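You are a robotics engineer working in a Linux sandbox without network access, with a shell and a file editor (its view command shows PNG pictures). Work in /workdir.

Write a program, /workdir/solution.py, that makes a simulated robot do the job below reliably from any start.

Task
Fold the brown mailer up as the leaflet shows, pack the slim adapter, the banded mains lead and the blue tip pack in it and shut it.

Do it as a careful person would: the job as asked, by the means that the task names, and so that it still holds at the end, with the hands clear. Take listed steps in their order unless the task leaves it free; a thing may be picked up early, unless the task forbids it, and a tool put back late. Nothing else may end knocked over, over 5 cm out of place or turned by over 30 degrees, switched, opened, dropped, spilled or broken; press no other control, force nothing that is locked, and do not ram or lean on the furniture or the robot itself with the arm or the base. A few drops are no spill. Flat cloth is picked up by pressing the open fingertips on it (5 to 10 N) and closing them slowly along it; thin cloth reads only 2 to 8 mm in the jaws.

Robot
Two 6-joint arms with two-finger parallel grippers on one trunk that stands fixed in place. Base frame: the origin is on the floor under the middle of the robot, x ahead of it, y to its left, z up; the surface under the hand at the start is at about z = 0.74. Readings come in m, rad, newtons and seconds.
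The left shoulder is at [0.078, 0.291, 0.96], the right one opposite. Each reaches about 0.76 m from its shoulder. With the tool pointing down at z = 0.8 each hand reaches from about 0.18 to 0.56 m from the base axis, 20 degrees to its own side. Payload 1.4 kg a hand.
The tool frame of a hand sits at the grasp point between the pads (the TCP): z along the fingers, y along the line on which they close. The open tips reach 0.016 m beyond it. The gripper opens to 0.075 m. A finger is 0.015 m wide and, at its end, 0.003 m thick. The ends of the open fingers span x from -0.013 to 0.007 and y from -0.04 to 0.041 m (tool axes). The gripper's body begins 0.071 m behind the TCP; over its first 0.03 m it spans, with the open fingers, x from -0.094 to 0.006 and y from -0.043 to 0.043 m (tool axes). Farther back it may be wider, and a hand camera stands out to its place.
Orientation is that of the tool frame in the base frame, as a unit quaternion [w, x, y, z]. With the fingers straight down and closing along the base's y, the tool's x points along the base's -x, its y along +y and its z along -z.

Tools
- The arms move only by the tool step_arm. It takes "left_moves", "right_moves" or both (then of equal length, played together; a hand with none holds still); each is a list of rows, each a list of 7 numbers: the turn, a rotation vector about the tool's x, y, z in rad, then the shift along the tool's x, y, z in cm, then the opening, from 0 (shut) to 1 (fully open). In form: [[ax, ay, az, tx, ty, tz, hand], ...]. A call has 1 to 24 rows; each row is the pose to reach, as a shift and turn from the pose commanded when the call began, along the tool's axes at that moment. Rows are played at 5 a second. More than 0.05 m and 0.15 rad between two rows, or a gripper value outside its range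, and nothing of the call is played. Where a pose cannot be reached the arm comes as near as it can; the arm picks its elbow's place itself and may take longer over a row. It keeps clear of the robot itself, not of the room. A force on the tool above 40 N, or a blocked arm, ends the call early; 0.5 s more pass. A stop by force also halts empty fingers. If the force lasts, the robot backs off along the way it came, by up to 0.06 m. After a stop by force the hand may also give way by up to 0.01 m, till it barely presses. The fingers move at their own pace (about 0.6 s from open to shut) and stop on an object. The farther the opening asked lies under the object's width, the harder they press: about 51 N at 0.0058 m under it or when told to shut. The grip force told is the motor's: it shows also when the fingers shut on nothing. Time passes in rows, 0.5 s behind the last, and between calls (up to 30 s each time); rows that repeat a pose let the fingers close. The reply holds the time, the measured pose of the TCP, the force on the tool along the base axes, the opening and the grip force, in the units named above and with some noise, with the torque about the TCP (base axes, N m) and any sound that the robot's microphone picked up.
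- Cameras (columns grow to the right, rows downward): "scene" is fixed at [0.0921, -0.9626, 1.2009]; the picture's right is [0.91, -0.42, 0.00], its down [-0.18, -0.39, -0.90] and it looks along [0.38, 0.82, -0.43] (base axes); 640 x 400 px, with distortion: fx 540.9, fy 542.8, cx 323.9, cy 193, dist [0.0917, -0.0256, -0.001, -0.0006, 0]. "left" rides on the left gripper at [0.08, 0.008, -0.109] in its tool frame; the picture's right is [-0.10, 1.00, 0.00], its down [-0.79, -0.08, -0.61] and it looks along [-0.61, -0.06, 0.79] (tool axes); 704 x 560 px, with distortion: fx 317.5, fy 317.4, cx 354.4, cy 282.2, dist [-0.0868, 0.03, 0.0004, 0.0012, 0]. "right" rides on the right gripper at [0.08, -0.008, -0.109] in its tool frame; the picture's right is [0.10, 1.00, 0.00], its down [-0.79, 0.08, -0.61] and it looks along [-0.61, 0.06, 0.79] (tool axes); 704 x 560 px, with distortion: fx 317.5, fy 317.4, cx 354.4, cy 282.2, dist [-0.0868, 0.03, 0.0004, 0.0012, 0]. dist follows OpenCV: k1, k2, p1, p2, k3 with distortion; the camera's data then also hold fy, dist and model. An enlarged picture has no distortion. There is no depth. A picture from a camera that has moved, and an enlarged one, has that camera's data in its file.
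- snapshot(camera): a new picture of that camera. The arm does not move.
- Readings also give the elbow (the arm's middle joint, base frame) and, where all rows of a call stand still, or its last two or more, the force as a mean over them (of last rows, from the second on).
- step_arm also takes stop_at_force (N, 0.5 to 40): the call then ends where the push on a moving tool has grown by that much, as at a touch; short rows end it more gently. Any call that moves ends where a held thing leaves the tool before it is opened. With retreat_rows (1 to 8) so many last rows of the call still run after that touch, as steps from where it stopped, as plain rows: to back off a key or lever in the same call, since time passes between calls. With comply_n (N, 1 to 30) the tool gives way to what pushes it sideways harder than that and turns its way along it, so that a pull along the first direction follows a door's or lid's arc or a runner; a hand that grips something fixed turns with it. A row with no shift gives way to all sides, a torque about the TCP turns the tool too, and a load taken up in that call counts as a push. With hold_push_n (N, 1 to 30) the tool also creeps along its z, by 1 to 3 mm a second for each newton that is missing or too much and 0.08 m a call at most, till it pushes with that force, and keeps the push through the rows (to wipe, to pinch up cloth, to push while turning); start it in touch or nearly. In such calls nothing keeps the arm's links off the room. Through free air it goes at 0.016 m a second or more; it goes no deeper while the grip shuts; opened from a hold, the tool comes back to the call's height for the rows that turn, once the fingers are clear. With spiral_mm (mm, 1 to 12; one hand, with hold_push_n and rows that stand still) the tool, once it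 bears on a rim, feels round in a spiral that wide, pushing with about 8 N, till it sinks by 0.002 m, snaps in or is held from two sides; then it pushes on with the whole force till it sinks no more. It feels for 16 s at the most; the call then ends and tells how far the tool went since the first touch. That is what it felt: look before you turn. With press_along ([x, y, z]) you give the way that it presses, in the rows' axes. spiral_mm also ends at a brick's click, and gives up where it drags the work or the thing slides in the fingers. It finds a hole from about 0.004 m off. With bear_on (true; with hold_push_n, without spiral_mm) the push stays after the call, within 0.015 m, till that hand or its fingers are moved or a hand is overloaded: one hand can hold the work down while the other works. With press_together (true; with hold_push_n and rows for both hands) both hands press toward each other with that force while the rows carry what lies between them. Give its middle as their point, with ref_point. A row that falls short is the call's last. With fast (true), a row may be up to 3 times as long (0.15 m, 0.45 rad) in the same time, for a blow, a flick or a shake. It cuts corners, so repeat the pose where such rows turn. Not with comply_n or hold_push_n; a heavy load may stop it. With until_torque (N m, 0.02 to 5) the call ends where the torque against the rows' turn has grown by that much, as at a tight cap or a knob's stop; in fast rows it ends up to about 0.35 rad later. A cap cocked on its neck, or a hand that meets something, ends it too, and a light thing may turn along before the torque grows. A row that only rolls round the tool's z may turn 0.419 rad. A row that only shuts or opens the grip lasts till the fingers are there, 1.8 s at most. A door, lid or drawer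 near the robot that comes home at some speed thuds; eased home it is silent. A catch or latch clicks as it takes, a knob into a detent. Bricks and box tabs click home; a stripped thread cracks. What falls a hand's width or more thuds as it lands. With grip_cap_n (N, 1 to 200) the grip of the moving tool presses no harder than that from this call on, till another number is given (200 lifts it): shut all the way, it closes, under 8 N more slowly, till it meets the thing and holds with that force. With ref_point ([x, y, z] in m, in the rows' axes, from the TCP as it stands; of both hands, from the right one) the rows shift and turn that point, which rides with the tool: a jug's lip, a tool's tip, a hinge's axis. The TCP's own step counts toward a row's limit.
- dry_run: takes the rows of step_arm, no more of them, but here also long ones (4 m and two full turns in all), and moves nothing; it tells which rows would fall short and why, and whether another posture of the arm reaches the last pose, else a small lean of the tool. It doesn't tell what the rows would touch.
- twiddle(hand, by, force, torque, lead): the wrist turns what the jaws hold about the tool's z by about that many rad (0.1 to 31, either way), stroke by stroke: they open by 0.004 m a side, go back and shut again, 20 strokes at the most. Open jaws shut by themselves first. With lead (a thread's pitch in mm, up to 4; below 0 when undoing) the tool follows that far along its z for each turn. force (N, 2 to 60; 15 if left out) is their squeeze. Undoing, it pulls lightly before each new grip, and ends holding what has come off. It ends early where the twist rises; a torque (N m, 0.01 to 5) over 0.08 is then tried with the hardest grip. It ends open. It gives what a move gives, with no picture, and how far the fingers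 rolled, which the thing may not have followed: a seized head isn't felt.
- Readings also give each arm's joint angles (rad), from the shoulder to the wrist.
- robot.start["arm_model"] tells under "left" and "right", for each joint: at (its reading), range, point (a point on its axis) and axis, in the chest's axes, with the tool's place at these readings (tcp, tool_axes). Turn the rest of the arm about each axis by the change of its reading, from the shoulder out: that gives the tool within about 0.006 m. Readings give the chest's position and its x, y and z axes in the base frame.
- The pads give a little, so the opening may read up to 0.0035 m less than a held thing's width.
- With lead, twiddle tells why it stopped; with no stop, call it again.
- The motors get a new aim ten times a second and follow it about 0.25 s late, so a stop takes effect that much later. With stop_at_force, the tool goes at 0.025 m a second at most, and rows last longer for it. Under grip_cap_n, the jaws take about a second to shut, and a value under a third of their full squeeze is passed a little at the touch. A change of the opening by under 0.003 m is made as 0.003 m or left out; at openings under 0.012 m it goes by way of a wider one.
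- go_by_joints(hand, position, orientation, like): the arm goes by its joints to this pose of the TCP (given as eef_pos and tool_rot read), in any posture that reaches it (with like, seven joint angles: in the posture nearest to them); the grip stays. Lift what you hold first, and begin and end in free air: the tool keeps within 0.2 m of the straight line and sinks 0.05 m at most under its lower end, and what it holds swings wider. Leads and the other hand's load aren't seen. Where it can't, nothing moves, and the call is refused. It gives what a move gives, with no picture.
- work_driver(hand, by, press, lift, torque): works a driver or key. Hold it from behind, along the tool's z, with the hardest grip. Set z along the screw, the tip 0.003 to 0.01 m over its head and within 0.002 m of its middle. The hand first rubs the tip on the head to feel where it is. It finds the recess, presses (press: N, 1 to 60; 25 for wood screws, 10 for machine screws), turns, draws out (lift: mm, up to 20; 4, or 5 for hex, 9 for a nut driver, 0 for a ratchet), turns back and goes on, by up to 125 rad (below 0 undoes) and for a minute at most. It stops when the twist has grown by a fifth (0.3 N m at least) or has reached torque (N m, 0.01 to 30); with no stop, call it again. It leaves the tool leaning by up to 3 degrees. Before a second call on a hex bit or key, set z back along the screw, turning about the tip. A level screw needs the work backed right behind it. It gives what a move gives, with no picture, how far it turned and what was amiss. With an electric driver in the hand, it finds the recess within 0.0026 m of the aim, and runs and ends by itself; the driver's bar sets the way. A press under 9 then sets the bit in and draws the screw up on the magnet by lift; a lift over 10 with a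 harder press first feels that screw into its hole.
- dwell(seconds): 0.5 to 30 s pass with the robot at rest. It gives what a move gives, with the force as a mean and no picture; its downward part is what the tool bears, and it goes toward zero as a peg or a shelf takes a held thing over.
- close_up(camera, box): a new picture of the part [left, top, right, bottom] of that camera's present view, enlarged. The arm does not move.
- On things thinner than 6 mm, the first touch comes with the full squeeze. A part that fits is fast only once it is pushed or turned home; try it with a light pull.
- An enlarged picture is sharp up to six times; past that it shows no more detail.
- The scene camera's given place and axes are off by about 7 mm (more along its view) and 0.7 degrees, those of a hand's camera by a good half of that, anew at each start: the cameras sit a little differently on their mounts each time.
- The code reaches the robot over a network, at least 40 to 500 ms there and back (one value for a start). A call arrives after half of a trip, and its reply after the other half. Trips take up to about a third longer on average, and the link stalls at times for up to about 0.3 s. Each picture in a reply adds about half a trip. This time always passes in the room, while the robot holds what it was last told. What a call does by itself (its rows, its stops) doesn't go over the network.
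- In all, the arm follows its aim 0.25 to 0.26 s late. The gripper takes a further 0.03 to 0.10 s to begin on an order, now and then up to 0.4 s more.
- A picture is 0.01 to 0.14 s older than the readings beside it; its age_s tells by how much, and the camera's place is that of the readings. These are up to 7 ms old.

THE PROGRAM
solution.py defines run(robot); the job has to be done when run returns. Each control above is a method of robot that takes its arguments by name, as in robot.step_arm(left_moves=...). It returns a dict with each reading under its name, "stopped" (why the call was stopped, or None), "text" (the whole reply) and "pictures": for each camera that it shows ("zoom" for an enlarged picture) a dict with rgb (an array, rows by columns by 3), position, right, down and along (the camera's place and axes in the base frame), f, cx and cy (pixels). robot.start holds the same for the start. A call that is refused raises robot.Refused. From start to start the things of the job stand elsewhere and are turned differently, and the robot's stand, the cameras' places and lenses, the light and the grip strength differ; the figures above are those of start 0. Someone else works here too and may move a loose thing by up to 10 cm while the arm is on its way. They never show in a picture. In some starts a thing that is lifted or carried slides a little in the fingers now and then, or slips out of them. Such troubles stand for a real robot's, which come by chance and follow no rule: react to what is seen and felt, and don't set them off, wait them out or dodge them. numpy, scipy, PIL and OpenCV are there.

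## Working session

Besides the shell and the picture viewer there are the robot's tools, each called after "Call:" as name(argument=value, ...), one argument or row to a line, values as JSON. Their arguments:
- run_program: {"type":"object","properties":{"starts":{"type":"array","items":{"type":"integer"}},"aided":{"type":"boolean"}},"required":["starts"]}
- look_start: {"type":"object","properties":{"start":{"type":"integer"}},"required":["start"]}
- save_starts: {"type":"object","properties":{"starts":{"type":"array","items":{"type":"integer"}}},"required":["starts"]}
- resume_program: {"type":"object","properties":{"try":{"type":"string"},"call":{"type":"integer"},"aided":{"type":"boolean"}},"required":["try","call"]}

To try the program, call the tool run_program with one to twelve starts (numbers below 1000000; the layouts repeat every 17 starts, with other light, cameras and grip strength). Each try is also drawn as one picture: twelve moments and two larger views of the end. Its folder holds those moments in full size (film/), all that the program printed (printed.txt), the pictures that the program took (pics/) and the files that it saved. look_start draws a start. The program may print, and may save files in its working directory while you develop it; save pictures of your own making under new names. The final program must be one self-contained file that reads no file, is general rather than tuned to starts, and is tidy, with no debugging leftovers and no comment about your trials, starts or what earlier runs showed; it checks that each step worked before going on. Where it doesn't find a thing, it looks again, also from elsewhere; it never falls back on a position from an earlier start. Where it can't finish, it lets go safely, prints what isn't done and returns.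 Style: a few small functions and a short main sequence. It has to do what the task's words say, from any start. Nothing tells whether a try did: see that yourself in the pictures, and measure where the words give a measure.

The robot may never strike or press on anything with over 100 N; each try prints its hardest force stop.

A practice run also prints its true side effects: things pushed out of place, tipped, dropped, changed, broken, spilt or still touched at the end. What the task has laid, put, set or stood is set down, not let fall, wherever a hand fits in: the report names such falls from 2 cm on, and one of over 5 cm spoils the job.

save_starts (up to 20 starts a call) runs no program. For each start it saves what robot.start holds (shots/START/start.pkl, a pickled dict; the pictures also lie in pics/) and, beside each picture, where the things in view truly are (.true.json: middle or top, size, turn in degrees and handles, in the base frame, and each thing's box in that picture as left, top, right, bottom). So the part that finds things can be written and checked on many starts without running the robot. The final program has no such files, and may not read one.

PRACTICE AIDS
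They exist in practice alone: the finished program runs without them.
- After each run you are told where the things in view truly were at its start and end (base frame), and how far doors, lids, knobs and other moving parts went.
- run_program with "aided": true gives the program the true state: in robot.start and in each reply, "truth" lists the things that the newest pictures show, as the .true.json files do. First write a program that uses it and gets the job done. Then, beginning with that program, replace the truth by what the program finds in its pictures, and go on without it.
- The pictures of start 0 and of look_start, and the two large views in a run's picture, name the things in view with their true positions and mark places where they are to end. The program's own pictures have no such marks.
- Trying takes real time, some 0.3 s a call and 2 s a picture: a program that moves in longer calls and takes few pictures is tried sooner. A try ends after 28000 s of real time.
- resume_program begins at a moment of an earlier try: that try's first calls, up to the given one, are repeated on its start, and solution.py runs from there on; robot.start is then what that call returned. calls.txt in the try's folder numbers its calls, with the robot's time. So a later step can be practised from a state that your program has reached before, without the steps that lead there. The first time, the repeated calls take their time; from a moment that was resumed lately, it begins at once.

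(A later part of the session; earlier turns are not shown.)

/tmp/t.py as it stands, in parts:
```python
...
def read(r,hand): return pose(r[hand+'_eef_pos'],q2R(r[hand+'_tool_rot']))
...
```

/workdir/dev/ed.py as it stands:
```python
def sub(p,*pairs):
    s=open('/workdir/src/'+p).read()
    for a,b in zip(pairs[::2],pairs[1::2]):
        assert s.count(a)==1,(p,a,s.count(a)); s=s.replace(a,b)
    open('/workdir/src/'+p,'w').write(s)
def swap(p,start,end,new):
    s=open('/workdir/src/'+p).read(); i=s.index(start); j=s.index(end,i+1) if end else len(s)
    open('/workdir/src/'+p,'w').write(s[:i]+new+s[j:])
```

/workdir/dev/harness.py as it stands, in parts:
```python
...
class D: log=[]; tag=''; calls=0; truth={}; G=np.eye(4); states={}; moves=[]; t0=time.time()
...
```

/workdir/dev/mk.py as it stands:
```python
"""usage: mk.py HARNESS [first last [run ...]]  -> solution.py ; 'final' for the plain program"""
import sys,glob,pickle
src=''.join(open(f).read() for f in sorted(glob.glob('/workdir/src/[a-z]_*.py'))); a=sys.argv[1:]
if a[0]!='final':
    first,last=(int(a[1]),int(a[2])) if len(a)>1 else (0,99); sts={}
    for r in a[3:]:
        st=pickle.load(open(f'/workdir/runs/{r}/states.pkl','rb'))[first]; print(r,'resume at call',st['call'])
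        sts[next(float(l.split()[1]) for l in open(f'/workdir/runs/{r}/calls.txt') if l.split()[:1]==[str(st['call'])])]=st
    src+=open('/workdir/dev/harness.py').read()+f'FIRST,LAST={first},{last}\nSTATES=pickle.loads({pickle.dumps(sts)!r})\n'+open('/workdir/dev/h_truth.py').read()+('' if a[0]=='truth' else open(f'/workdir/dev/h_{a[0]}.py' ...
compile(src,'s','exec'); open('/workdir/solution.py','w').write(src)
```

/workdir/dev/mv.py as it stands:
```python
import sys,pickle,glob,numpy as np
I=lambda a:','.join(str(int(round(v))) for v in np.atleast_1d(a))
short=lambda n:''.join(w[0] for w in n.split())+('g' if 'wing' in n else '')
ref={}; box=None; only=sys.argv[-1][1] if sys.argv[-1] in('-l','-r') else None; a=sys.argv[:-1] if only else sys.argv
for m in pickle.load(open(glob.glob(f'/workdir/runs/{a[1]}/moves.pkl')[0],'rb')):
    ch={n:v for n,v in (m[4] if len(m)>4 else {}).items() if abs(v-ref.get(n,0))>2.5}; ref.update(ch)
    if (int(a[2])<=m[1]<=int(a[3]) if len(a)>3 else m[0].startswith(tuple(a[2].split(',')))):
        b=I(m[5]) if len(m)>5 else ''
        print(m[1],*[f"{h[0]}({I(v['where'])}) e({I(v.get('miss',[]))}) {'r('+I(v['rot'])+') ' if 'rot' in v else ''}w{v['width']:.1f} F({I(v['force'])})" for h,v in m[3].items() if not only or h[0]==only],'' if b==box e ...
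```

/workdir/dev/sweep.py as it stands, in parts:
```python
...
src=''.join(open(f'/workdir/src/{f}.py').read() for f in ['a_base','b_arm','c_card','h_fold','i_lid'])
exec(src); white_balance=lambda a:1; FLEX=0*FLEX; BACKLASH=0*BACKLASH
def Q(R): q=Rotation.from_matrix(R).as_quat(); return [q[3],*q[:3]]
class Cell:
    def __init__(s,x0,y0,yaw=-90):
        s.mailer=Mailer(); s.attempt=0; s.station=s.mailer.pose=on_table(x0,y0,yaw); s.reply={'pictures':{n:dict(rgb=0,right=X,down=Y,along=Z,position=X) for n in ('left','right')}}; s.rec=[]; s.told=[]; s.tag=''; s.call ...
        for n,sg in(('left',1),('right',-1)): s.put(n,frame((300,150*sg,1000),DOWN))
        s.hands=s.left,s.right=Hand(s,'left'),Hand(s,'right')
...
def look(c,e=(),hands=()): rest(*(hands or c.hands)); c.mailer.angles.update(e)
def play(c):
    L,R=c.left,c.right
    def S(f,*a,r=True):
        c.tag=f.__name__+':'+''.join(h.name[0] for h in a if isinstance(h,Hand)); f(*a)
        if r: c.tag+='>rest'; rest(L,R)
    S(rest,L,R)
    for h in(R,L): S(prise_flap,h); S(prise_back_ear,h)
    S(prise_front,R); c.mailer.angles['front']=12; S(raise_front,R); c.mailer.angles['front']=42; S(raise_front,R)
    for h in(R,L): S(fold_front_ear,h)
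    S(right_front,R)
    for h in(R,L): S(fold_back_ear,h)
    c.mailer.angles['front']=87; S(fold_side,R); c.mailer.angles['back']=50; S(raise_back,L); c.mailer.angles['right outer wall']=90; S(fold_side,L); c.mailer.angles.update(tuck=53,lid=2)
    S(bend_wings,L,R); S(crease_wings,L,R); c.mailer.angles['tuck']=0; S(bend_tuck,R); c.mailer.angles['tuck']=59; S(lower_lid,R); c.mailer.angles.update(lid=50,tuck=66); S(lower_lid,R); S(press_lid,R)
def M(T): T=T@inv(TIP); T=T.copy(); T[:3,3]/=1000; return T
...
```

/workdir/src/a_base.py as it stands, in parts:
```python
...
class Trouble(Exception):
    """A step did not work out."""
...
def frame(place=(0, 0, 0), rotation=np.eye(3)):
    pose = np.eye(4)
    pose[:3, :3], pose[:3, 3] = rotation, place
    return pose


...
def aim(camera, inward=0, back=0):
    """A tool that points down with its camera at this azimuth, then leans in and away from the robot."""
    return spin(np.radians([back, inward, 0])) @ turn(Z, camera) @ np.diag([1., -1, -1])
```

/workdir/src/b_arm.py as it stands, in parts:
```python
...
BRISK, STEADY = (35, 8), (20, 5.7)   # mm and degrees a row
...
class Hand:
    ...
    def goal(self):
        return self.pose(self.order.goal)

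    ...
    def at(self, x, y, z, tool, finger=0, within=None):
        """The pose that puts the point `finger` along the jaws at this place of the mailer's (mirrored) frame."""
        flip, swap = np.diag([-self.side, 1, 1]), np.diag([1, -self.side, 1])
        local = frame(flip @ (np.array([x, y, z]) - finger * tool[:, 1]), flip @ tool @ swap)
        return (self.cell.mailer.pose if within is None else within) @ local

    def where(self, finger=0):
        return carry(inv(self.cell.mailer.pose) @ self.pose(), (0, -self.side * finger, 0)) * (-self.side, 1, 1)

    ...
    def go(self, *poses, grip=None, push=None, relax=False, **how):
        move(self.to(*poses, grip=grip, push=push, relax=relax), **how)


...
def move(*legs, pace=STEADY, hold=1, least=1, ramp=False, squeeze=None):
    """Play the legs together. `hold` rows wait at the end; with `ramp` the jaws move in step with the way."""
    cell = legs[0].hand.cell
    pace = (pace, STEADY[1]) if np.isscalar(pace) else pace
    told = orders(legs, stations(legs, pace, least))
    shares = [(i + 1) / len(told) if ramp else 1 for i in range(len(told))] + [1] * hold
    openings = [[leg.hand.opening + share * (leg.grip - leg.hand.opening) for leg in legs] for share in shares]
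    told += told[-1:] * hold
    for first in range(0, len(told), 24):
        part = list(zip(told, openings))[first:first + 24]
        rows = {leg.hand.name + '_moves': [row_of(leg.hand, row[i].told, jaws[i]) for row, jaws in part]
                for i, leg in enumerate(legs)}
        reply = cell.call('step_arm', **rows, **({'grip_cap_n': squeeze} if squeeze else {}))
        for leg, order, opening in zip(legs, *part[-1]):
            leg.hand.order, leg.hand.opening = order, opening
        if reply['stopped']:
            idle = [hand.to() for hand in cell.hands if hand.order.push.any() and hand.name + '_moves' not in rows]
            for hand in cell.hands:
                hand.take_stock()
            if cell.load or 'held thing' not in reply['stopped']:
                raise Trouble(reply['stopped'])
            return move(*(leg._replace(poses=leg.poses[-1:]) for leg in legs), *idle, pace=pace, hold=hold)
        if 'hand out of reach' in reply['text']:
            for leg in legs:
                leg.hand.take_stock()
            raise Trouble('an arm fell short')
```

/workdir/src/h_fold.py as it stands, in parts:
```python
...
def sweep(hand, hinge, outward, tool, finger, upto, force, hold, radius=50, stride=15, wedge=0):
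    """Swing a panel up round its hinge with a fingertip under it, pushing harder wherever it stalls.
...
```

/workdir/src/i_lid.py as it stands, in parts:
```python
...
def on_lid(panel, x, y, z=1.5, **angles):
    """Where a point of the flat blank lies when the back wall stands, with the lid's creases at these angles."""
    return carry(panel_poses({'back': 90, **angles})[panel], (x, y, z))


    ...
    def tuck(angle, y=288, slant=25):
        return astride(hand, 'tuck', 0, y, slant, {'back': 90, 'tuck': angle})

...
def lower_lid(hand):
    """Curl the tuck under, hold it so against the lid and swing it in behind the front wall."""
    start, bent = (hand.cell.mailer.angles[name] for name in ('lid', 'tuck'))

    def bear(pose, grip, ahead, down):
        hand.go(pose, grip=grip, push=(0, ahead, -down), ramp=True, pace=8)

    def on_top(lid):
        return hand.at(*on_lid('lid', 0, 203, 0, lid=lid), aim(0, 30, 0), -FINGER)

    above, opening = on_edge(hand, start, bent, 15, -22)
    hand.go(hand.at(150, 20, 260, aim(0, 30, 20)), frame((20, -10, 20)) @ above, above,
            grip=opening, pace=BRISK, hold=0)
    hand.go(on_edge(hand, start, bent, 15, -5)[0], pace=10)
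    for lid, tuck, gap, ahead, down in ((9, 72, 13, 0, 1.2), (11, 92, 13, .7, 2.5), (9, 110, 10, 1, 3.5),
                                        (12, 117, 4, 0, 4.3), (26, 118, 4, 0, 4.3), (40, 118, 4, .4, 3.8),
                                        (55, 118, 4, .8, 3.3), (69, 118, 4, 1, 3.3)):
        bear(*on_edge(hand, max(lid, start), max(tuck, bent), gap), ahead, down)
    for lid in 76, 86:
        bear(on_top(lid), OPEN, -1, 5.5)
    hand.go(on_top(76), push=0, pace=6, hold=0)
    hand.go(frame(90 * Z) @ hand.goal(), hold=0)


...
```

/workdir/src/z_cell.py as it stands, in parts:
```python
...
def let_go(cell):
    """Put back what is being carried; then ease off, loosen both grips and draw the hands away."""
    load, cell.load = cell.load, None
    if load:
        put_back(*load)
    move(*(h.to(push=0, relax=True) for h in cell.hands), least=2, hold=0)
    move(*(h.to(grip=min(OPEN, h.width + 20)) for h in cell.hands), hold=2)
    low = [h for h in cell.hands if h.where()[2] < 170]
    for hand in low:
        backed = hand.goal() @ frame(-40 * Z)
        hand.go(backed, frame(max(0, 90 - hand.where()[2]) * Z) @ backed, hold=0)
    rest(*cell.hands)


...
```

Call:
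resume_program(
  try="117_start33",
  call=376,
  aided=true,
)

```text
start 33: the program ran to its end; ended at 781 s after 120 calls; force stops 0; side effects: none; picture: runs/123_start33/film.png
truly, at the start (base frame, m): brown mailer middle [0.239, 0.024, 0.741], turned -89.0 degrees; slim adapter middle [0.406, 0.391, 0.753], turned 133.0 degrees; brown mailer inside top [0.243, 0.024, 0.743], turned -89.0 degrees; banded mains lead middle [0.566, 0.18, 0.749], turned -178.0 degrees; blue tip pack middle [0.362, -0.246, 0.749], turned 77.0 degrees; brown mailer left back ear middle [0.333, 0.155, 0.741], turned to 0.0 degrees (shut 90.0, open 0.0); brown mailer left inner wall middle [0.235, 0.236, 0.741], turned to 0.0 degrees (shut 90.0, open 0.0); brown mailer left wall top middle [0.235, 0.199, 0.741], turned to 0.0 degrees (shut 90.0, open 0.0); brown mailer left outer wall middle [0.236, 0.162, 0.741], turned to 0.0 degrees (shut 90.0, open 0.0); brown mailer left lid wing middle [0.432, 0.146, 0.741], turned to 0.0 degrees (shut 90.0, open 0.0); brown mailer right outer wall middle [0.242, -0.113, 0.741], turned to 0.0 degrees (shut 90.0, open 0.0); brown mailer right back ear middle [0.339, -0.103, 0.741], turned to 0.0 degrees (shut 90.0, open 0.0); brown mailer right wall top middle [0.243, -0.151, 0.741], turned to 0.0 degrees (shut 90.0, open 0.0); brown mailer back wall middle [0.337, 0.026, 0.741], turned to -0.0 degrees (shut 90.0, open 0.0); brown mailer right inner wall middle [0.244, -0.187, 0.741], turned to 0.0 degrees (shut 90.0, open 0.0); brown mailer right front ear middle [0.145, -0.107, 0.741], turned to -0.0 degrees (shut 90.0, open 0.0)
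truly, at the end (base frame, m): brown mailer middle [0.369, 0.017, 0.741], turned -93.0 degrees; slim adapter middle [0.375, 0.064, 0.756], turned 175.0 degrees; brown mailer inside top [0.373, 0.017, 0.743], turned -93.0 degrees; banded mains lead middle [0.361, 0.015, 0.752], turned 176.0 degrees; blue tip pack middle [0.35, -0.033, 0.752], turned -3.0 degrees; brown mailer right lid wing middle [0.429, -0.104, 0.873], turned to 0.2 degrees (shut 90.0, open 0.0); brown mailer left lid wing middle [0.443, 0.131, 0.873], turned to 0.1 degrees (shut 90.0, open 0.0); brown mailer right wall top middle [0.363, -0.083, 0.81], turned to 81.1 degrees (shut 90.0, open 0.0); brown mailer left wall top middle [0.375, 0.117, 0.81], turned to 81.4 degrees (shut 90.0, open 0.0); brown mailer right outer wall middle [0.363, -0.086, 0.776], turned to 89.7 degrees (shut 90.0, open 0.0); brown mailer right inner wall middle [0.363, -0.079, 0.777], turned to 98.2 degrees (shut 90.0, open 0.0); brown mailer right front ear middle [0.328, -0.081, 0.775], turned to 89.6 degrees (shut 90.0, open 0.0); brown mailer tuck flap middle [0.438, 0.013, 0.965], turned to 0.0 degrees (shut 90.0, open 0.0); brown mailer left front ear middle [0.34, 0.119, 0.775], turned to 89.6 degrees (shut 90.0, open 0.0); brown mailer left outer wall middle [0.375, 0.121, 0.776], turned to 89.6 degrees (shut 90.0, open 0.0); brown mailer left inner wall middle [0.375, 0.113, 0.777], turned to 97.9 degrees (shut 90.0, open 0.0)
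truly, parts that move: brown mailer left back ear turns from 90 (shut) to 0 (open) degrees: 0 at the start, 0 to 89.6 on the way, 89.6 at the end; brown mailer left inner wall turns from 90 (shut) to 0 (open) degrees: 0 at the start, 0 to 97.9 on the way, 97.9 at the end; brown mailer left wall top turns from 90 (shut) to 0 (open) degrees: 0 at the start, 0 to 81.4 on the way, 81.4 at the end; brown mailer left outer wall turns from 90 (shut) to 0 (open) degrees: 0 at the start, 0 to 89.6 on the way, 89.6 at the end; brown mailer left lid wing turns from 90 (shut) to 0 (open) degrees: 0 at the start, 0 to 0.1 on the way, 0.1 at the end; brown mailer right outer wall turns from 90 (shut) to 0 (open) degrees: 0 at the start, 0 to 89.7 on the way, 89.7 at the end; brown mailer right back ear turns from 90 (shut) to 0 (open) degrees: 0 at the start, 0 to 89.6 on the way, 89.6 at the end; brown mailer right wall top turns from 90 (shut) to 0 (open) degrees: 0 at the start, 0 to 81.1 on the way, 81.1 at the end
388 thud
dropped slim adapter 1 291,-47,124 ('-291,-18,13', 177.0, 0)
pack: test slip
set adapter 418 0,-25,15,0 ok off 1,0,178 tilt0 | 15#1  | 434 thud
dropped banded mains lead 2 -4,-37,112 ('5,-9,12', 175.0, 0)
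pack: test slip
dropped blue tip pack 0 443,11,118 ('439,11,9', -90.0, 0)
pack: test slip
set pack 492 180,0,15,0 ok off 1,1,-180 tilt0 | 17#1 
t 780 calls 496 real 170
```

```bash
cd /workdir; cat > dev/h_lidfail.py <<'E'
_oe=on_edge
def on_edge(hand,lid,tuck,gap,off=0):
    if hand.cell.attempt==0:
        if int(D.cell.robot.start['t'])%2==MODE:
            if lid>=69: raise Trouble('test')
        elif lid>=26: tuck=80
    return _oe(hand,lid,tuck,gap,off)
MODE=0
E
python3 dev/mk.py lidfail 20 99 095_start4 106_start14; grep -h "^465 " runs/095_start4/calls.txt; grep -h "^470 " runs/106_start14/calls.txt
```

```text
095_start4 resume at call 465
106_start14 resume at call 470
465 692.9 s snapshot
470 895.8 s snapshot
```

Call:
resume_program(
  try="095_start4",
  call=465,
  aided=true,
)

```text
start 4: the program ran to its end; ended at 842 s after 97 calls; force stops 0; side effects: none; picture: runs/124_start4/film.png
truly, at the start (base frame, m): brown mailer middle [0.407, -0.023, 0.741], turned -67.0 degrees; slim adapter middle [0.328, 0.297, 0.753], turned 65.0 degrees; brown mailer inside top [0.411, -0.021, 0.743], turned -67.0 degrees; banded mains lead middle [0.544, 0.308, 0.749], turned -49.0 degrees; blue tip pack middle [0.474, -0.341, 0.749], turned -38.0 degrees; brown mailer left inner wall middle [0.325, 0.173, 0.741], turned to 0.0 degrees (shut 90.0, open 0.0); brown mailer front wall middle [0.317, -0.06, 0.741], turned to 0.0 degrees (shut 90.0, open 0.0); brown mailer left wall top middle [0.339, 0.139, 0.741], turned to 0.0 degrees (shut 90.0, open 0.0); brown mailer left outer wall middle [0.354, 0.104, 0.741], turned to 0.0 degrees (shut 90.0, open 0.0); brown mailer right front ear middle [0.367, -0.179, 0.741], turned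 to -0.0 degrees (shut 90.0, open 0.0); brown mailer left back ear middle [0.446, 0.134, 0.741], turned to 0.0 degrees (shut 90.0, open 0.0); brown mailer right outer wall middle [0.46, -0.149, 0.741], turned to 0.0 degrees (shut 90.0, open 0.0); brown mailer left front ear middle [0.268, 0.059, 0.741], turned to -0.0 degrees (shut 90.0, open 0.0); brown mailer right wall top middle [0.474, -0.184, 0.741], turned to 0.0 degrees (shut 90.0, open 0.0); brown mailer left lid wing middle [0.542, 0.161, 0.741], turned to 0.0 degrees (shut 90.0, open 0.0); brown mailer right inner wall middle [0.489, -0.218, 0.741], turned to 0.0 degrees (shut 90.0, open 0.0)
truly, at the end (base frame, m): brown mailer middle [0.443, -0.176, 0.741], turned -127.0 degrees; slim adapter middle [0.472, -0.135, 0.756], turned -39.0 degrees; banded mains lead middle [0.444, -0.176, 0.752], turned -34.0 degrees; blue tip pack middle [0.396, -0.205, 0.752], turned -37.0 degrees; brown mailer tuck flap middle [0.388, -0.135, 0.87], turned to 55.7 degrees (shut 90.0, open 0.0); brown mailer right lid wing middle [0.386, -0.247, 0.825], turned to 92.7 degrees (shut 90.0, open 0.0); brown mailer lid middle [0.452, -0.183, 0.845], turned to 54.0 degrees (shut 90.0, open 0.0); brown mailer right wall top middle [0.383, -0.256, 0.81], turned to 81.6 degrees (shut 90.0, open 0.0); brown mailer front wall middle [0.392, -0.138, 0.775], turned to 91.0 degrees (shut 90.0, open 0.0); brown mailer right front ear middle [0.355, -0.236, 0.774], turned to 89.6 degrees (shut 90.0, open 0.0); brown mailer right inner wall middle [0.385, -0.253, 0.777], turned to 97.8 degrees (shut 90.0, open 0.0); brown mailer right outer wall middle [0.381, -0.259, 0.776], turned to 89.7 degrees (shut 90.0, open 0.0); brown mailer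 left lid wing middle [0.494, -0.101, 0.825], turned to 93.1 degrees (shut 90.0, open 0.0); brown mailer left wall top middle [0.503, -0.096, 0.81], turned to 82.2 degrees (shut 90.0, open 0.0); brown mailer left front ear middle [0.475, -0.075, 0.774], turned to 89.6 degrees (shut 90.0, open 0.0); brown mailer back wall middle [0.494, -0.214, 0.776], turned to 91.1 degrees (shut 90.0, open 0.0)
truly, parts that move: brown mailer left inner wall turns from 90 (shut) to 0 (open) degrees: 0 at the start, 0 to 103.2 on the way, 97.1 at the end; brown mailer front wall turns from 90 (shut) to 0 (open) degrees: 0 at the start, 0 to 160.9 on the way, 91 at the end; brown mailer left wall top turns from 90 (shut) to 0 (open) degrees: 0 at the start, -1.3 to 99.6 on the way, 82.2 at the end; brown mailer left outer wall turns from 90 (shut) to 0 (open) degrees: 0 at the start, -0.1 to 90.4 on the way, 89.7 at the end; brown mailer right front ear turns from 90 (shut) to 0 (open) degrees: -0 at the start, -76.4 to 160.6 on the way, 89.6 at the end; brown mailer left back ear turns from 90 (shut) to 0 (open) degrees: 0 at the start, 0 to 172 on the way, 89.6 at the end; brown mailer right outer wall turns from 90 (shut) to 0 (open) degrees: 0 at the start, -0.1 to 90.4 on the way, 89.7 at the end; brown mailer left front ear turns from 90 (shut) to 0 (open) degrees: -0 at the start, -76.4 to 164.9 on the way, 89.6 at the end
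20 t52
lower_lid: test
21 l13 t72 moved 117,6,-58 ERR 1,2,-1 !t62 | 21#1 f93 l52 t55 moved -2,26,3 | 21#2 l55 moved -1,20,4 ERR 0,1,-1 | 21#3 l55 moved -1,22,7 | 21#4 l55 moved 1,16,4
Stopped because the step "lower lid" would not work. The mailer is not shut.
t 842 calls 562 real 766
```

Call:
resume_program(
  try="106_start14",
  call=470,
  aided=true,
)

```text
start 14: the program ran to its end; ended at 980 s after 39 calls; force stops 0; side effects: none; picture: runs/125_start14/film.png
truly, at the start (base frame, m): brown mailer middle [0.412, 0.002, 0.741], turned -98.0 degrees; slim adapter middle [0.333, 0.317, 0.753], turned -158.0 degrees; brown mailer inside top [0.416, 0.001, 0.743], turned -98.0 degrees; banded mains lead middle [0.585, 0.225, 0.749], turned 165.0 degrees; blue tip pack middle [0.345, -0.379, 0.749], turned 79.0 degrees; brown mailer right front ear middle [0.299, -0.113, 0.741], turned to -0.0 degrees (shut 90.0, open 0.0); brown mailer front wall middle [0.315, 0.015, 0.741], turned to 0.0 degrees (shut 90.0, open 0.0); brown mailer right outer wall middle [0.394, -0.135, 0.741], turned to 0.0 degrees (shut 90.0, open 0.0); brown mailer left front ear middle [0.333, 0.142, 0.741], turned to -0.0 degrees (shut 90.0, open 0.0); brown mailer right wall top middle [0.389, -0.172, 0.741], turned to 0.0 degrees (shut 90.0, open 0.0); brown mailer right inner wall middle [0.384, -0.208, 0.741], turned to 0.0 degrees (shut 90.0, open 0.0); brown mailer left wall top middle [0.436, 0.175, 0.741], turned to 0.0 degrees (shut 90.0, open 0.0); brown mailer left outer wall middle [0.43, 0.138, 0.741], turned to 0.0 degrees (shut 90.0, open 0.0); brown mailer left inner wall middle [0.44, 0.211, 0.741], turned to 0.0 degrees (shut 90.0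, open 0.0); brown mailer right back ear middle [0.491, -0.139, 0.741], turned to 0.0 degrees (shut 90.0, open 0.0); brown mailer back wall middle [0.509, -0.012, 0.741], turned to -0.0 degrees (shut 90.0, open 0.0)
truly, at the end (base frame, m): brown mailer right wall top middle [0.363, -0.079, 0.81], turned to 81.7 degrees (shut 90.0, open 0.0); brown mailer left wall top middle [0.376, 0.121, 0.81], turned to 81.6 degrees (shut 90.0, open 0.0); brown mailer right lid wing middle [0.365, -0.069, 0.782], turned to 94.2 degrees (shut 90.0, open 0.0); brown mailer right outer wall middle [0.363, -0.083, 0.776], turned to 89.7 degrees (shut 90.0, open 0.0); brown mailer right front ear middle [0.328, -0.077, 0.775], turned to 89.6 degrees (shut 90.0, open 0.0); brown mailer right inner wall middle [0.364, -0.075, 0.777], turned to 97.7 degrees (shut 90.0, open 0.0); brown mailer left front ear middle [0.34, 0.123, 0.775], turned to 89.6 degrees (shut 90.0, open 0.0); brown mailer left outer wall middle [0.376, 0.124, 0.776], turned to 89.7 degrees (shut 90.0, open 0.0); brown mailer left lid wing middle [0.376, 0.111, 0.782], turned to 93.6 degrees (shut 90.0, open 0.0); brown mailer left inner wall middle [0.375, 0.117, 0.777], turned to 97.7 degrees (shut 90.0, open 0.0); brown mailer lid middle [0.37, 0.021, 0.807], turned to 91.5 degrees (shut 90.0, open 0.0); brown mailer front wall middle [0.305, 0.025, 0.775], turned to 89.3 degrees (shut 90.0, open 0.0); brown mailer tuck flap middle [0.308, 0.025, 0.774], turned to 88.1 degrees (shut 90.0, open 0.0); brown mailer back wall middle [0.433, 0.017, 0.776], turned to 90.6 degrees (shut 90.0, open 0.0); sticky notes middle [0.59, 0.39, 0.765], turned -104.0 degrees; sticky notes middle [0.59, 0.39, 0.755], turned -94.0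 degrees
truly, parts that move: brown mailer right front ear turns from 90 (shut) to 0 (open) degrees: -0 at the start, -76.8 to 162.1 on the way, 89.6 at the end; brown mailer front wall turns from 90 (shut) to 0 (open) degrees: 0 at the start, 0 to 161 on the way, 89.3 at the end; brown mailer right outer wall turns from 90 (shut) to 0 (open) degrees: 0 at the start, -0.1 to 90.4 on the way, 89.7 at the end; brown mailer left front ear turns from 90 (shut) to 0 (open) degrees: -0 at the start, -76.8 to 161.4 on the way, 89.6 at the end; brown mailer right wall top turns from 90 (shut) to 0 (open) degrees: 0 at the start, -1.2 to 99.4 on the way, 81.7 at the end; brown mailer right inner wall turns from 90 (shut) to 0 (open) degrees: 0 at the start, 0 to 110 on the way, 97.7 at the end; brown mailer left wall top turns from 90 (shut) to 0 (open) degrees: 0 at the start, -1.5 to 99.4 on the way, 81.6 at the end; brown mailer left outer wall turns from 90 (shut) to 0 (open) degrees: 0 at the start, 0 to 90.4 on the way, 89.7 at the end
20 t58 !liw98 | 21 l90 t100 moved 1,-13,-2 !t89 !liw98 | 22 l90 !t88 !liw98
The mailer is folded, packed and shut.
t 978 calls 509 real 793
```

```bash
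cd /workdir; python3 - <<'E'
exec(open('dev/ed.py').read())
sub('i_lid.py','''def on_edge(hand,''','''def raise_lid(hand):
    """Stand a half-shut lid up again, with the fingers under the end of its tuck."""
    start, bent = (hand.cell.mailer.angles[name] for name in ('lid', 'tuck'))

    def under(x, lid, drop=27):
        return hand.at(*on_lid('tuck', x, 296, 3, lid=lid, tuck=bent) - drop * Z, aim(0, 55, 0))

    hand.go(under(140, start, 20), grip=0, pace=BRISK, hold=0)
    hand.go(under(100, start, 40), under(62, start, 40), pace=12, hold=0)
    hand.go(*(under(62, lid) for lid in np.linspace(start, -5, 7)), pace=12)
    hand.go(under(62, 15, 35), under(135, 15, 25), hold=0)


def on_edge(hand,''','''    start, bent = (hand.cell.mailer.angles[name] for name in ('lid', 'tuck'))

    def bear(''','''    if hand.cell.mailer.angles['lid'] > 22:
        raise_lid(hand)
        look(hand.cell, {'lid': 8, 'tuck': 59})
    start, bent = (hand.cell.mailer.angles[name] for name in ('lid', 'tuck'))

    def bear(''')
sub('z_cell.py','''    low = [h for h in cell.hands if h.where()[2] < 170]
    for hand in low:
        backed = hand.goal() @ frame(-40 * Z)
        hand.go(backed, frame(max(0, 90 - hand.where()[2]) * Z) @ backed, hold=0)
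''','''    for hand in cell.hands:
        x, _, z = hand.where()
        if z < 170 or x < 130:
            backed = hand.goal() @ frame(-50 * Z)
            hand.go(backed, frame(max(25, 90 - z) * Z) @ backed, hold=0)
''')
s=open('dev/sweep.py').read().replace("exec(src);","exec(src); feel_card=lambda *a:0;").replace("s.attempt=0;","s.attempt=0; s.load=None;").replace("lid=50,tuck=66","lid=54,tuck=56")
open('dev/sweep.py','w').write(s)
E
cat > dev/h_lidfail.py <<'E'
_oe=on_edge
def on_edge(hand,lid,tuck,gap,off=0):
    if hand.cell.attempt==0:
        if int(D.cell.robot.start['t'])%2==MODE:
            if lid>=69: raise Trouble('test')
        elif lid>=9 and off==0: tuck=min(tuck,62)
    return _oe(hand,lid,tuck,gap,off)
MODE=0
E
cd dev; timeout 550 python3 sweep.py "[(385,0),(365,80)]" | grep -E "==|lid|tuck|TROUBLE"; cd ..; python3 dev/mk.py lidfail 20 99 095_start4 106_start14
```

```text
== 385 0 calls 335 rows 1852
   bend_tuck:r  m0.17r4
== 365 80 calls 335 rows 1845
095_start4 resume at call 465
106_start14 resume at call 470
```

Call:
resume_program(
  try="095_start4",
  call=465,
  aided=true,
)

```text
start 4: the program ran to its end; ended at 902 s after 111 calls; force stops 0; side effects: none; picture: runs/126_start4/film.png
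truly, at the start (base frame, m): brown mailer middle [0.407, -0.023, 0.741], turned -67.0 degrees; slim adapter middle [0.328, 0.297, 0.753], turned 65.0 degrees; brown mailer inside top [0.411, -0.021, 0.743], turned -67.0 degrees; banded mains lead middle [0.544, 0.308, 0.749], turned -49.0 degrees; blue tip pack middle [0.474, -0.341, 0.749], turned -38.0 degrees; brown mailer left inner wall middle [0.325, 0.173, 0.741], turned to 0.0 degrees (shut 90.0, open 0.0); brown mailer front wall middle [0.317, -0.06, 0.741], turned to 0.0 degrees (shut 90.0, open 0.0); brown mailer left wall top middle [0.339, 0.139, 0.741], turned to 0.0 degrees (shut 90.0, open 0.0); brown mailer left outer wall middle [0.354, 0.104, 0.741], turned to 0.0 degrees (shut 90.0, open 0.0); brown mailer right front ear middle [0.367, -0.179, 0.741], turned to -0.0 degrees (shut 90.0, open 0.0); brown mailer left back ear middle [0.446, 0.134, 0.741], turned to 0.0 degrees (shut 90.0, open 0.0); brown mailer right outer wall middle [0.46, -0.149, 0.741], turned to 0.0 degrees (shut 90.0, open 0.0); brown mailer left front ear middle [0.268, 0.059, 0.741], turned to -0.0 degrees (shut 90.0, open 0.0); brown mailer right wall top middle [0.474, -0.184, 0.741], turned to 0.0 degrees (shut 90.0, open 0.0); brown mailer left lid wing middle [0.542, 0.161, 0.741], turned to 0.0 degrees (shut 90.0, open 0.0); brown mailer right inner wall middle [0.489, -0.218, 0.741], turned to 0.0 degrees (shut 90.0, open 0.0)
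truly, at the end (base frame, m): brown mailer middle [0.437, 0.102, 0.741], turned -71.0 degrees; slim adapter middle [0.421, 0.15, 0.756], turned 16.0 degrees; brown mailer inside top [0.441, 0.104, 0.743], turned -71.0 degrees; banded mains lead middle [0.437, 0.103, 0.752], turned 22.0 degrees; blue tip pack middle [0.433, 0.049, 0.752], turned 18.0 degrees; brown mailer tuck flap middle [0.377, 0.082, 0.874], turned to 60.9 degrees (shut 90.0, open 0.0); brown mailer left lid wing middle [0.406, 0.188, 0.828], turned to 92.8 degrees (shut 90.0, open 0.0); brown mailer left wall top middle [0.405, 0.197, 0.81], turned to 82.5 degrees (shut 90.0, open 0.0); brown mailer lid middle [0.45, 0.107, 0.848], turned to 51.1 degrees (shut 90.0, open 0.0); brown mailer right lid wing middle [0.464, 0.015, 0.828], turned to 91.9 degrees (shut 90.0, open 0.0); brown mailer right wall top middle [0.469, 0.008, 0.81], turned to 81.7 degrees (shut 90.0, open 0.0); brown mailer right front ear middle [0.436, -0.003, 0.774], turned to 89.6 degrees (shut 90.0, open 0.0); brown mailer left inner wall middle [0.406, 0.194, 0.777], turned to 96.8 degrees (shut 90.0, open 0.0); brown mailer left outer wall middle [0.404, 0.201, 0.776], turned to 89.6 degrees (shut 90.0, open 0.0); brown mailer right outer wall middle [0.47, 0.004, 0.776], turned to 89.7 degrees (shut 90.0, open 0.0); brown mailer front wall middle [0.377, 0.082, 0.775], turned to 90.9 degrees (shut 90.0, open 0.0)
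truly, parts that move: brown mailer left inner wall turns from 90 (shut) to 0 (open) degrees: 0 at the start, 0 to 97.7 on the way, 96.8 at the end; brown mailer front wall turns from 90 (shut) to 0 (open) degrees: 0 at the start, 0 to 91.1 on the way, 90.9 at the end; brown mailer left wall top turns from 90 (shut) to 0 (open) degrees: 0 at the start, 0 to 82.5 on the way, 82.5 at the end; brown mailer left outer wall turns from 90 (shut) to 0 (open) degrees: 0 at the start, 0 to 89.7 on the way, 89.6 at the end; brown mailer right front ear turns from 90 (shut) to 0 (open) degrees: -0 at the start, -0 to 89.6 on the way, 89.6 at the end; brown mailer left back ear turns from 90 (shut) to 0 (open) degrees: 0 at the start, 0 to 0 on the way, 0 at the end; brown mailer right outer wall turns from 90 (shut) to 0 (open) degrees: 0 at the start, 0 to 89.7 on the way, 89.7 at the end; brown mailer left front ear turns from 90 (shut) to 0 (open) degrees: -0 at the start, -0 to 89.6 on the way, 89.6 at the end
20 t51
lower_lid: test
21 l30 t68 moved 13,-8,0 | 21#1 l20 t60 moved -24,17,7 | 21#1 l53 t51 moved 1,17,2 !t57 | 21#2 l40 t56 moved -30,16,4 | 21#2 l54 moved -1,18,2 !t60 | 21#3 l40 t61 moved -29,14,3 | 21#3 l55 t55 moved -2,11,3
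lower_lid: a place is out of the right hand's reach
21#4 l52 t61 moved -12,2,-4
Stopped because the step "lower lid" would not work. The mailer is not shut.
t 902 calls 576 real 179
```

Call:
resume_program(
  try="106_start14",
  call=470,
  aided=true,
)

```text
start 14: the program ran to its end; ended at 1115 s after 98 calls; force stops 0; side effects: none; picture: runs/127_start14/film.png
truly, at the start (base frame, m): brown mailer middle [0.412, 0.002, 0.741], turned -98.0 degrees; slim adapter middle [0.333, 0.317, 0.753], turned -158.0 degrees; brown mailer inside top [0.416, 0.001, 0.743], turned -98.0 degrees; banded mains lead middle [0.585, 0.225, 0.749], turned 165.0 degrees; blue tip pack middle [0.345, -0.379, 0.749], turned 79.0 degrees; brown mailer right front ear middle [0.299, -0.113, 0.741], turned to -0.0 degrees (shut 90.0, open 0.0); brown mailer front wall middle [0.315, 0.015, 0.741], turned to 0.0 degrees (shut 90.0, open 0.0); brown mailer right outer wall middle [0.394, -0.135, 0.741], turned to 0.0 degrees (shut 90.0, open 0.0); brown mailer left front ear middle [0.333, 0.142, 0.741], turned to -0.0 degrees (shut 90.0, open 0.0); brown mailer right wall top middle [0.389, -0.172, 0.741], turned to 0.0 degrees (shut 90.0, open 0.0); brown mailer right inner wall middle [0.384, -0.208, 0.741], turned to 0.0 degrees (shut 90.0, open 0.0); brown mailer left wall top middle [0.436, 0.175, 0.741], turned to 0.0 degrees (shut 90.0, open 0.0); brown mailer left outer wall middle [0.43, 0.138, 0.741], turned to 0.0 degrees (shut 90.0, open 0.0); brown mailer left inner wall middle [0.44, 0.211, 0.741], turned to 0.0 degrees (shut 90.0, open 0.0); brown mailer right back ear middle [0.491, -0.139, 0.741], turned to 0.0 degrees (shut 90.0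, open 0.0); brown mailer back wall middle [0.509, -0.012, 0.741], turned to -0.0 degrees (shut 90.0, open 0.0)
truly, at the end (base frame, m): brown mailer middle [0.467, 0.13, 0.741], turned -83.0 degrees; slim adapter middle [0.462, 0.177, 0.756], turned -173.0 degrees; brown mailer inside top [0.471, 0.13, 0.743], turned -83.0 degrees; banded mains lead middle [0.463, 0.125, 0.752], turned -173.0 degrees; blue tip pack middle [0.455, 0.076, 0.752], turned -174.0 degrees; brown mailer tuck flap middle [0.402, 0.121, 0.874], turned to 54.0 degrees (shut 90.0, open 0.0); brown mailer left lid wing middle [0.453, 0.219, 0.827], turned to 93.1 degrees (shut 90.0, open 0.0); brown mailer lid middle [0.48, 0.132, 0.847], turned to 52.7 degrees (shut 90.0, open 0.0); brown mailer left wall top middle [0.455, 0.229, 0.81], turned to 81.8 degrees (shut 90.0, open 0.0); brown mailer left front ear middle [0.42, 0.225, 0.774], turned to 89.6 degrees (shut 90.0, open 0.0); brown mailer right lid wing middle [0.476, 0.04, 0.827], turned to 93.7 degrees (shut 90.0, open 0.0); brown mailer right wall top middle [0.48, 0.031, 0.81], turned to 81.8 degrees (shut 90.0, open 0.0); brown mailer left inner wall middle [0.455, 0.226, 0.777], turned to 97.6 degrees (shut 90.0, open 0.0); brown mailer left outer wall middle [0.454, 0.233, 0.776], turned to 89.7 degrees (shut 90.0, open 0.0); brown mailer front wall middle [0.404, 0.122, 0.775], turned to 90.8 degrees (shut 90.0, open 0.0); brown mailer right outer wall middle [0.481, 0.027, 0.776], turned to 89.7 degrees (shut 90.0, open 0.0)
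truly, parts that move: brown mailer right front ear turns from 90 (shut) to 0 (open) degrees: -0 at the start, -0 to 89.6 on the way, 89.6 at the end; brown mailer front wall turns from 90 (shut) to 0 (open) degrees: 0 at the start, 0 to 91.1 on the way, 90.8 at the end; brown mailer right outer wall turns from 90 (shut) to 0 (open) degrees: 0 at the start, 0 to 89.7 on the way, 89.7 at the end; brown mailer left front ear turns from 90 (shut) to 0 (open) degrees: -0 at the start, -0 to 89.6 on the way, 89.6 at the end; brown mailer right wall top turns from 90 (shut) to 0 (open) degrees: 0 at the start, 0 to 81.8 on the way, 81.8 at the end; brown mailer right inner wall turns from 90 (shut) to 0 (open) degrees: 0 at the start, 0 to 97.8 on the way, 97.5 at the end; brown mailer left wall top turns from 90 (shut) to 0 (open) degrees: 0 at the start, 0 to 81.8 on the way, 81.8 at the end; brown mailer left outer wall turns from 90 (shut) to 0 (open) degrees: 0 at the start, 0 to 89.7 on the way, 89.7 at the end
20 t61 !liw98 | 21 f77 l52 t49 !f91 !liw98 | 21#1 f89 l40 moved -33,25,5 !liw98 | 21#1 l55 t51 moved -3,22,1 !liw98 | 21#2 l42 moved -32,22,4 !liw98 | 21#2 l56 moved 0,17,4 !liw98
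lower_lid: a place is out of the right hand's reach
21#3 l54 moved -15,4,-3 !liw98
lower_lid: a place is out of the right hand's reach
21#4 l54 moved -14,3,-3 !liw98
Stopped because the step "lower lid" would not work. The mailer is not shut.
t 1115 calls 568 real 183
```

```bash
cd /workdir/dev; python3 mv.py 127_start14 21. -r | head -52
```

```text
482 r(2,60,226) e(3,-5,-12) r(-2,-2,0) w52.1 F(6,2,1) [-1,-2,0]
483 r(2,59,221) e(2,1,-2) r(0,-1,-1) w52.1 F(7,2,2) 
484 r(1,32,208) e(1,1,-2) r(0,0,0) w51.9 F(6,1,2)  l5 t74
485 r(2,31,203) e(2,4,-6) r(0,-1,-1) w52.1 F(6,3,2)  t80
486 r(4,32,202) e(3,2,-9) r(0,-1,-1) w48.1 F(-5,-2,-2) 
487 r(1,20,201) e(2,1,-6) r(0,-1,0) w42.6 F(5,1,4) 
488 r(1,-1,194) e(1,8,6) r(2,0,-1) w45.6 F(4,0,7)  l16 t75
489 r(6,-39,156) e(6,-4,-11) r(-2,-2,-1) w45.6 F(4,2,1)  l42
490 r(7,-59,128) e(7,-1,-10) r(-1,-3,-1) w45.4 F(3,2,1)  l57 t71
491 r(9,-72,96) e(9,-2,-11) r(-2,-3,-1) w45.6 F(0,0,3)  l72 t67
492 r(1,-50,81) e(1,-9,-7) r(-2,-1,1) w74.9 F(-4,-1,3) [-2,3,0] l85 t58
493 r(-1,-53,79) e(0,-8,3) r(-2,0,0) w74.7 F(1,-2,10)  t50
494 r(-1,-45,91) e(-2,-4,3) r(-1,0,0) w74.9 F(-1,1,0)  l78
495 r(-6,-41,180) e(-6,1,2) r(0,1,0) w74.9 F(0,0,-1)  l51
496 r(172,-46,199) e(1,1,-1) r(0,0,0) w74.9 F(0,0,-2) 
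499 r(140,-75,116) e(1,-2,-1) r(-2,-1,-1) w0.0 F(0,1,2) [1,1,0]
500 r(64,-75,94) e(3,-2,-2) r(-1,-1,0) w0.0 F(-3,-3,2) [-14,4,-4] t53
501 r(61,47,194) e(-2,0,0) r(0,0,0) w0.0 F(-5,1,-2) [-31,23,5] l40 t49
502 r(134,0,183) e(-1,5,3) r(0,0,-1) w0.0 F(0,0,-3) 
503 r(174,-48,200) e(1,2,0) r(0,0,0) w75.0 F(-3,-2,-2) 
506 r(4,-38,194) e(4,-5,-6) r(-1,-1,0) w50.0 F(4,3,1) [2,-1,0]
507 r(2,-34,183) e(2,0,-1) r(0,0,0) w50.0 F(1,-1,2) 
508 r(3,-32,155) e(2,-5,-6) r(-1,-1,0) w58.0 F(-1,0,2)  l49 t59
509 r(6,-26,136) e(6,-6,-12) r(-2,-2,0) w61.0 F(-4,-2,0)  l62
510 r(5,-26,124) e(5,-14,-15) r(-3,-2,0) w54.5 F(-6,-3,1)  l70
511 r(6,-29,118) e(6,-17,-18) r(-4,-2,1) w46.5 F(-2,0,4) [2,3,1]
512 r(6,-29,117) e(6,-17,-18) r(-4,-2,1) w46.5 F(-4,-2,2)  l72
513 r(6,-28,118) e(6,-17,-18) r(-4,-2,0) w46.5 F(-3,-1,3) 
514 r(10,-40,92) e(11,-13,-22) r(-4,-3,0) w46.5 F(1,2,1) [2,4,1] l86
515 r(11,-43,70) e(11,-9,-21) r(-4,-3,-1) w46.5 F(0,0,4) [-2,22,2] t64
516 r(3,-43,80) e(2,-2,-8) r(0,-1,0) w74.9 F(-2,-2,2)  t59
517 r(-1,-47,78) e(0,-2,2) r(0,-1,0) w74.9 F(1,-1,8)  t52
518 r(-1,-39,91) e(-1,2,3) r(0,0,0) w74.7 F(0,0,-1)  l80
519 r(-3,-37,181) e(-3,5,3) r(1,1,0) w74.9 F(0,1,-2)  l54
520 r(200,-91,200) e(0,2,0) r(0,0,0) w74.9 F(5,1,1) [-2,22,1]
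523 r(140,-76,107) e(0,0,-2) r(-1,0,-1) w0.0 F(-5,1,0) [1,0,0]
524 r(63,-77,86) e(2,-1,-2) r(-1,-1,0) w0.0 F(-3,-2,1) [-14,4,-3]
525 r(63,47,193) e(0,1,0) r(0,0,0) w0.0 F(-7,0,-2) [-31,21,4] l43
526 r(135,-2,179) e(0,4,0) r(0,0,-1) w0.0 F(-2,0,-2) 
527 r(199,-120,200) e(0,0,0) r(0,0,0) w74.9 F(-3,-2,-3) 
530 r(1,-45,180) e(1,-8,-14) r(-2,-2,0) w52.8 F(6,3,0) [1,0,0]
531 r(-2,-38,176) e(-2,-2,-2) r(0,0,0) w52.8 F(-1,-1,2) 
532 r(2,-35,150) e(1,-6,-9) r(-1,-1,0) w58.3 F(0,0,2)  l51 t60
533 r(4,-27,133) e(4,-6,-14) r(-2,-1,0) w61.4 F(-6,-3,0)  l64
534 r(4,-25,121) e(4,-11,-16) r(-3,-1,0) w54.5 F(-7,-3,0) [2,3,1] l71
535 r(4,-27,117) e(4,-13,-17) r(-4,-1,0) w46.7 F(-2,-1,2) [1,6,2]
536 r(4,-27,114) e(4,-14,-19) r(-4,-1,0) w46.7 F(-5,-1,1)  l74
537 r(4,-27,115) e(4,-14,-19) r(-4,-1,0) w46.7 F(-4,-2,1) 
538 r(10,-42,87) e(12,-15,-27) r(-5,-3,-1) w46.5 F(2,2,-1) [1,14,4] l80 t64
539 r(10,-45,68) e(10,-11,-23) r(-4,-3,-1) w46.5 F(-1,0,3) [0,16,4] l85 t69
540 r(1,-41,78) e(0,0,-10) r(0,-1,0) w75.0 F(-4,-2,2) [0,17,4] t60
541 r(-3,-43,76) e(-2,2,0) r(0,0,0) w74.9 F(3,1,12)  t49
```

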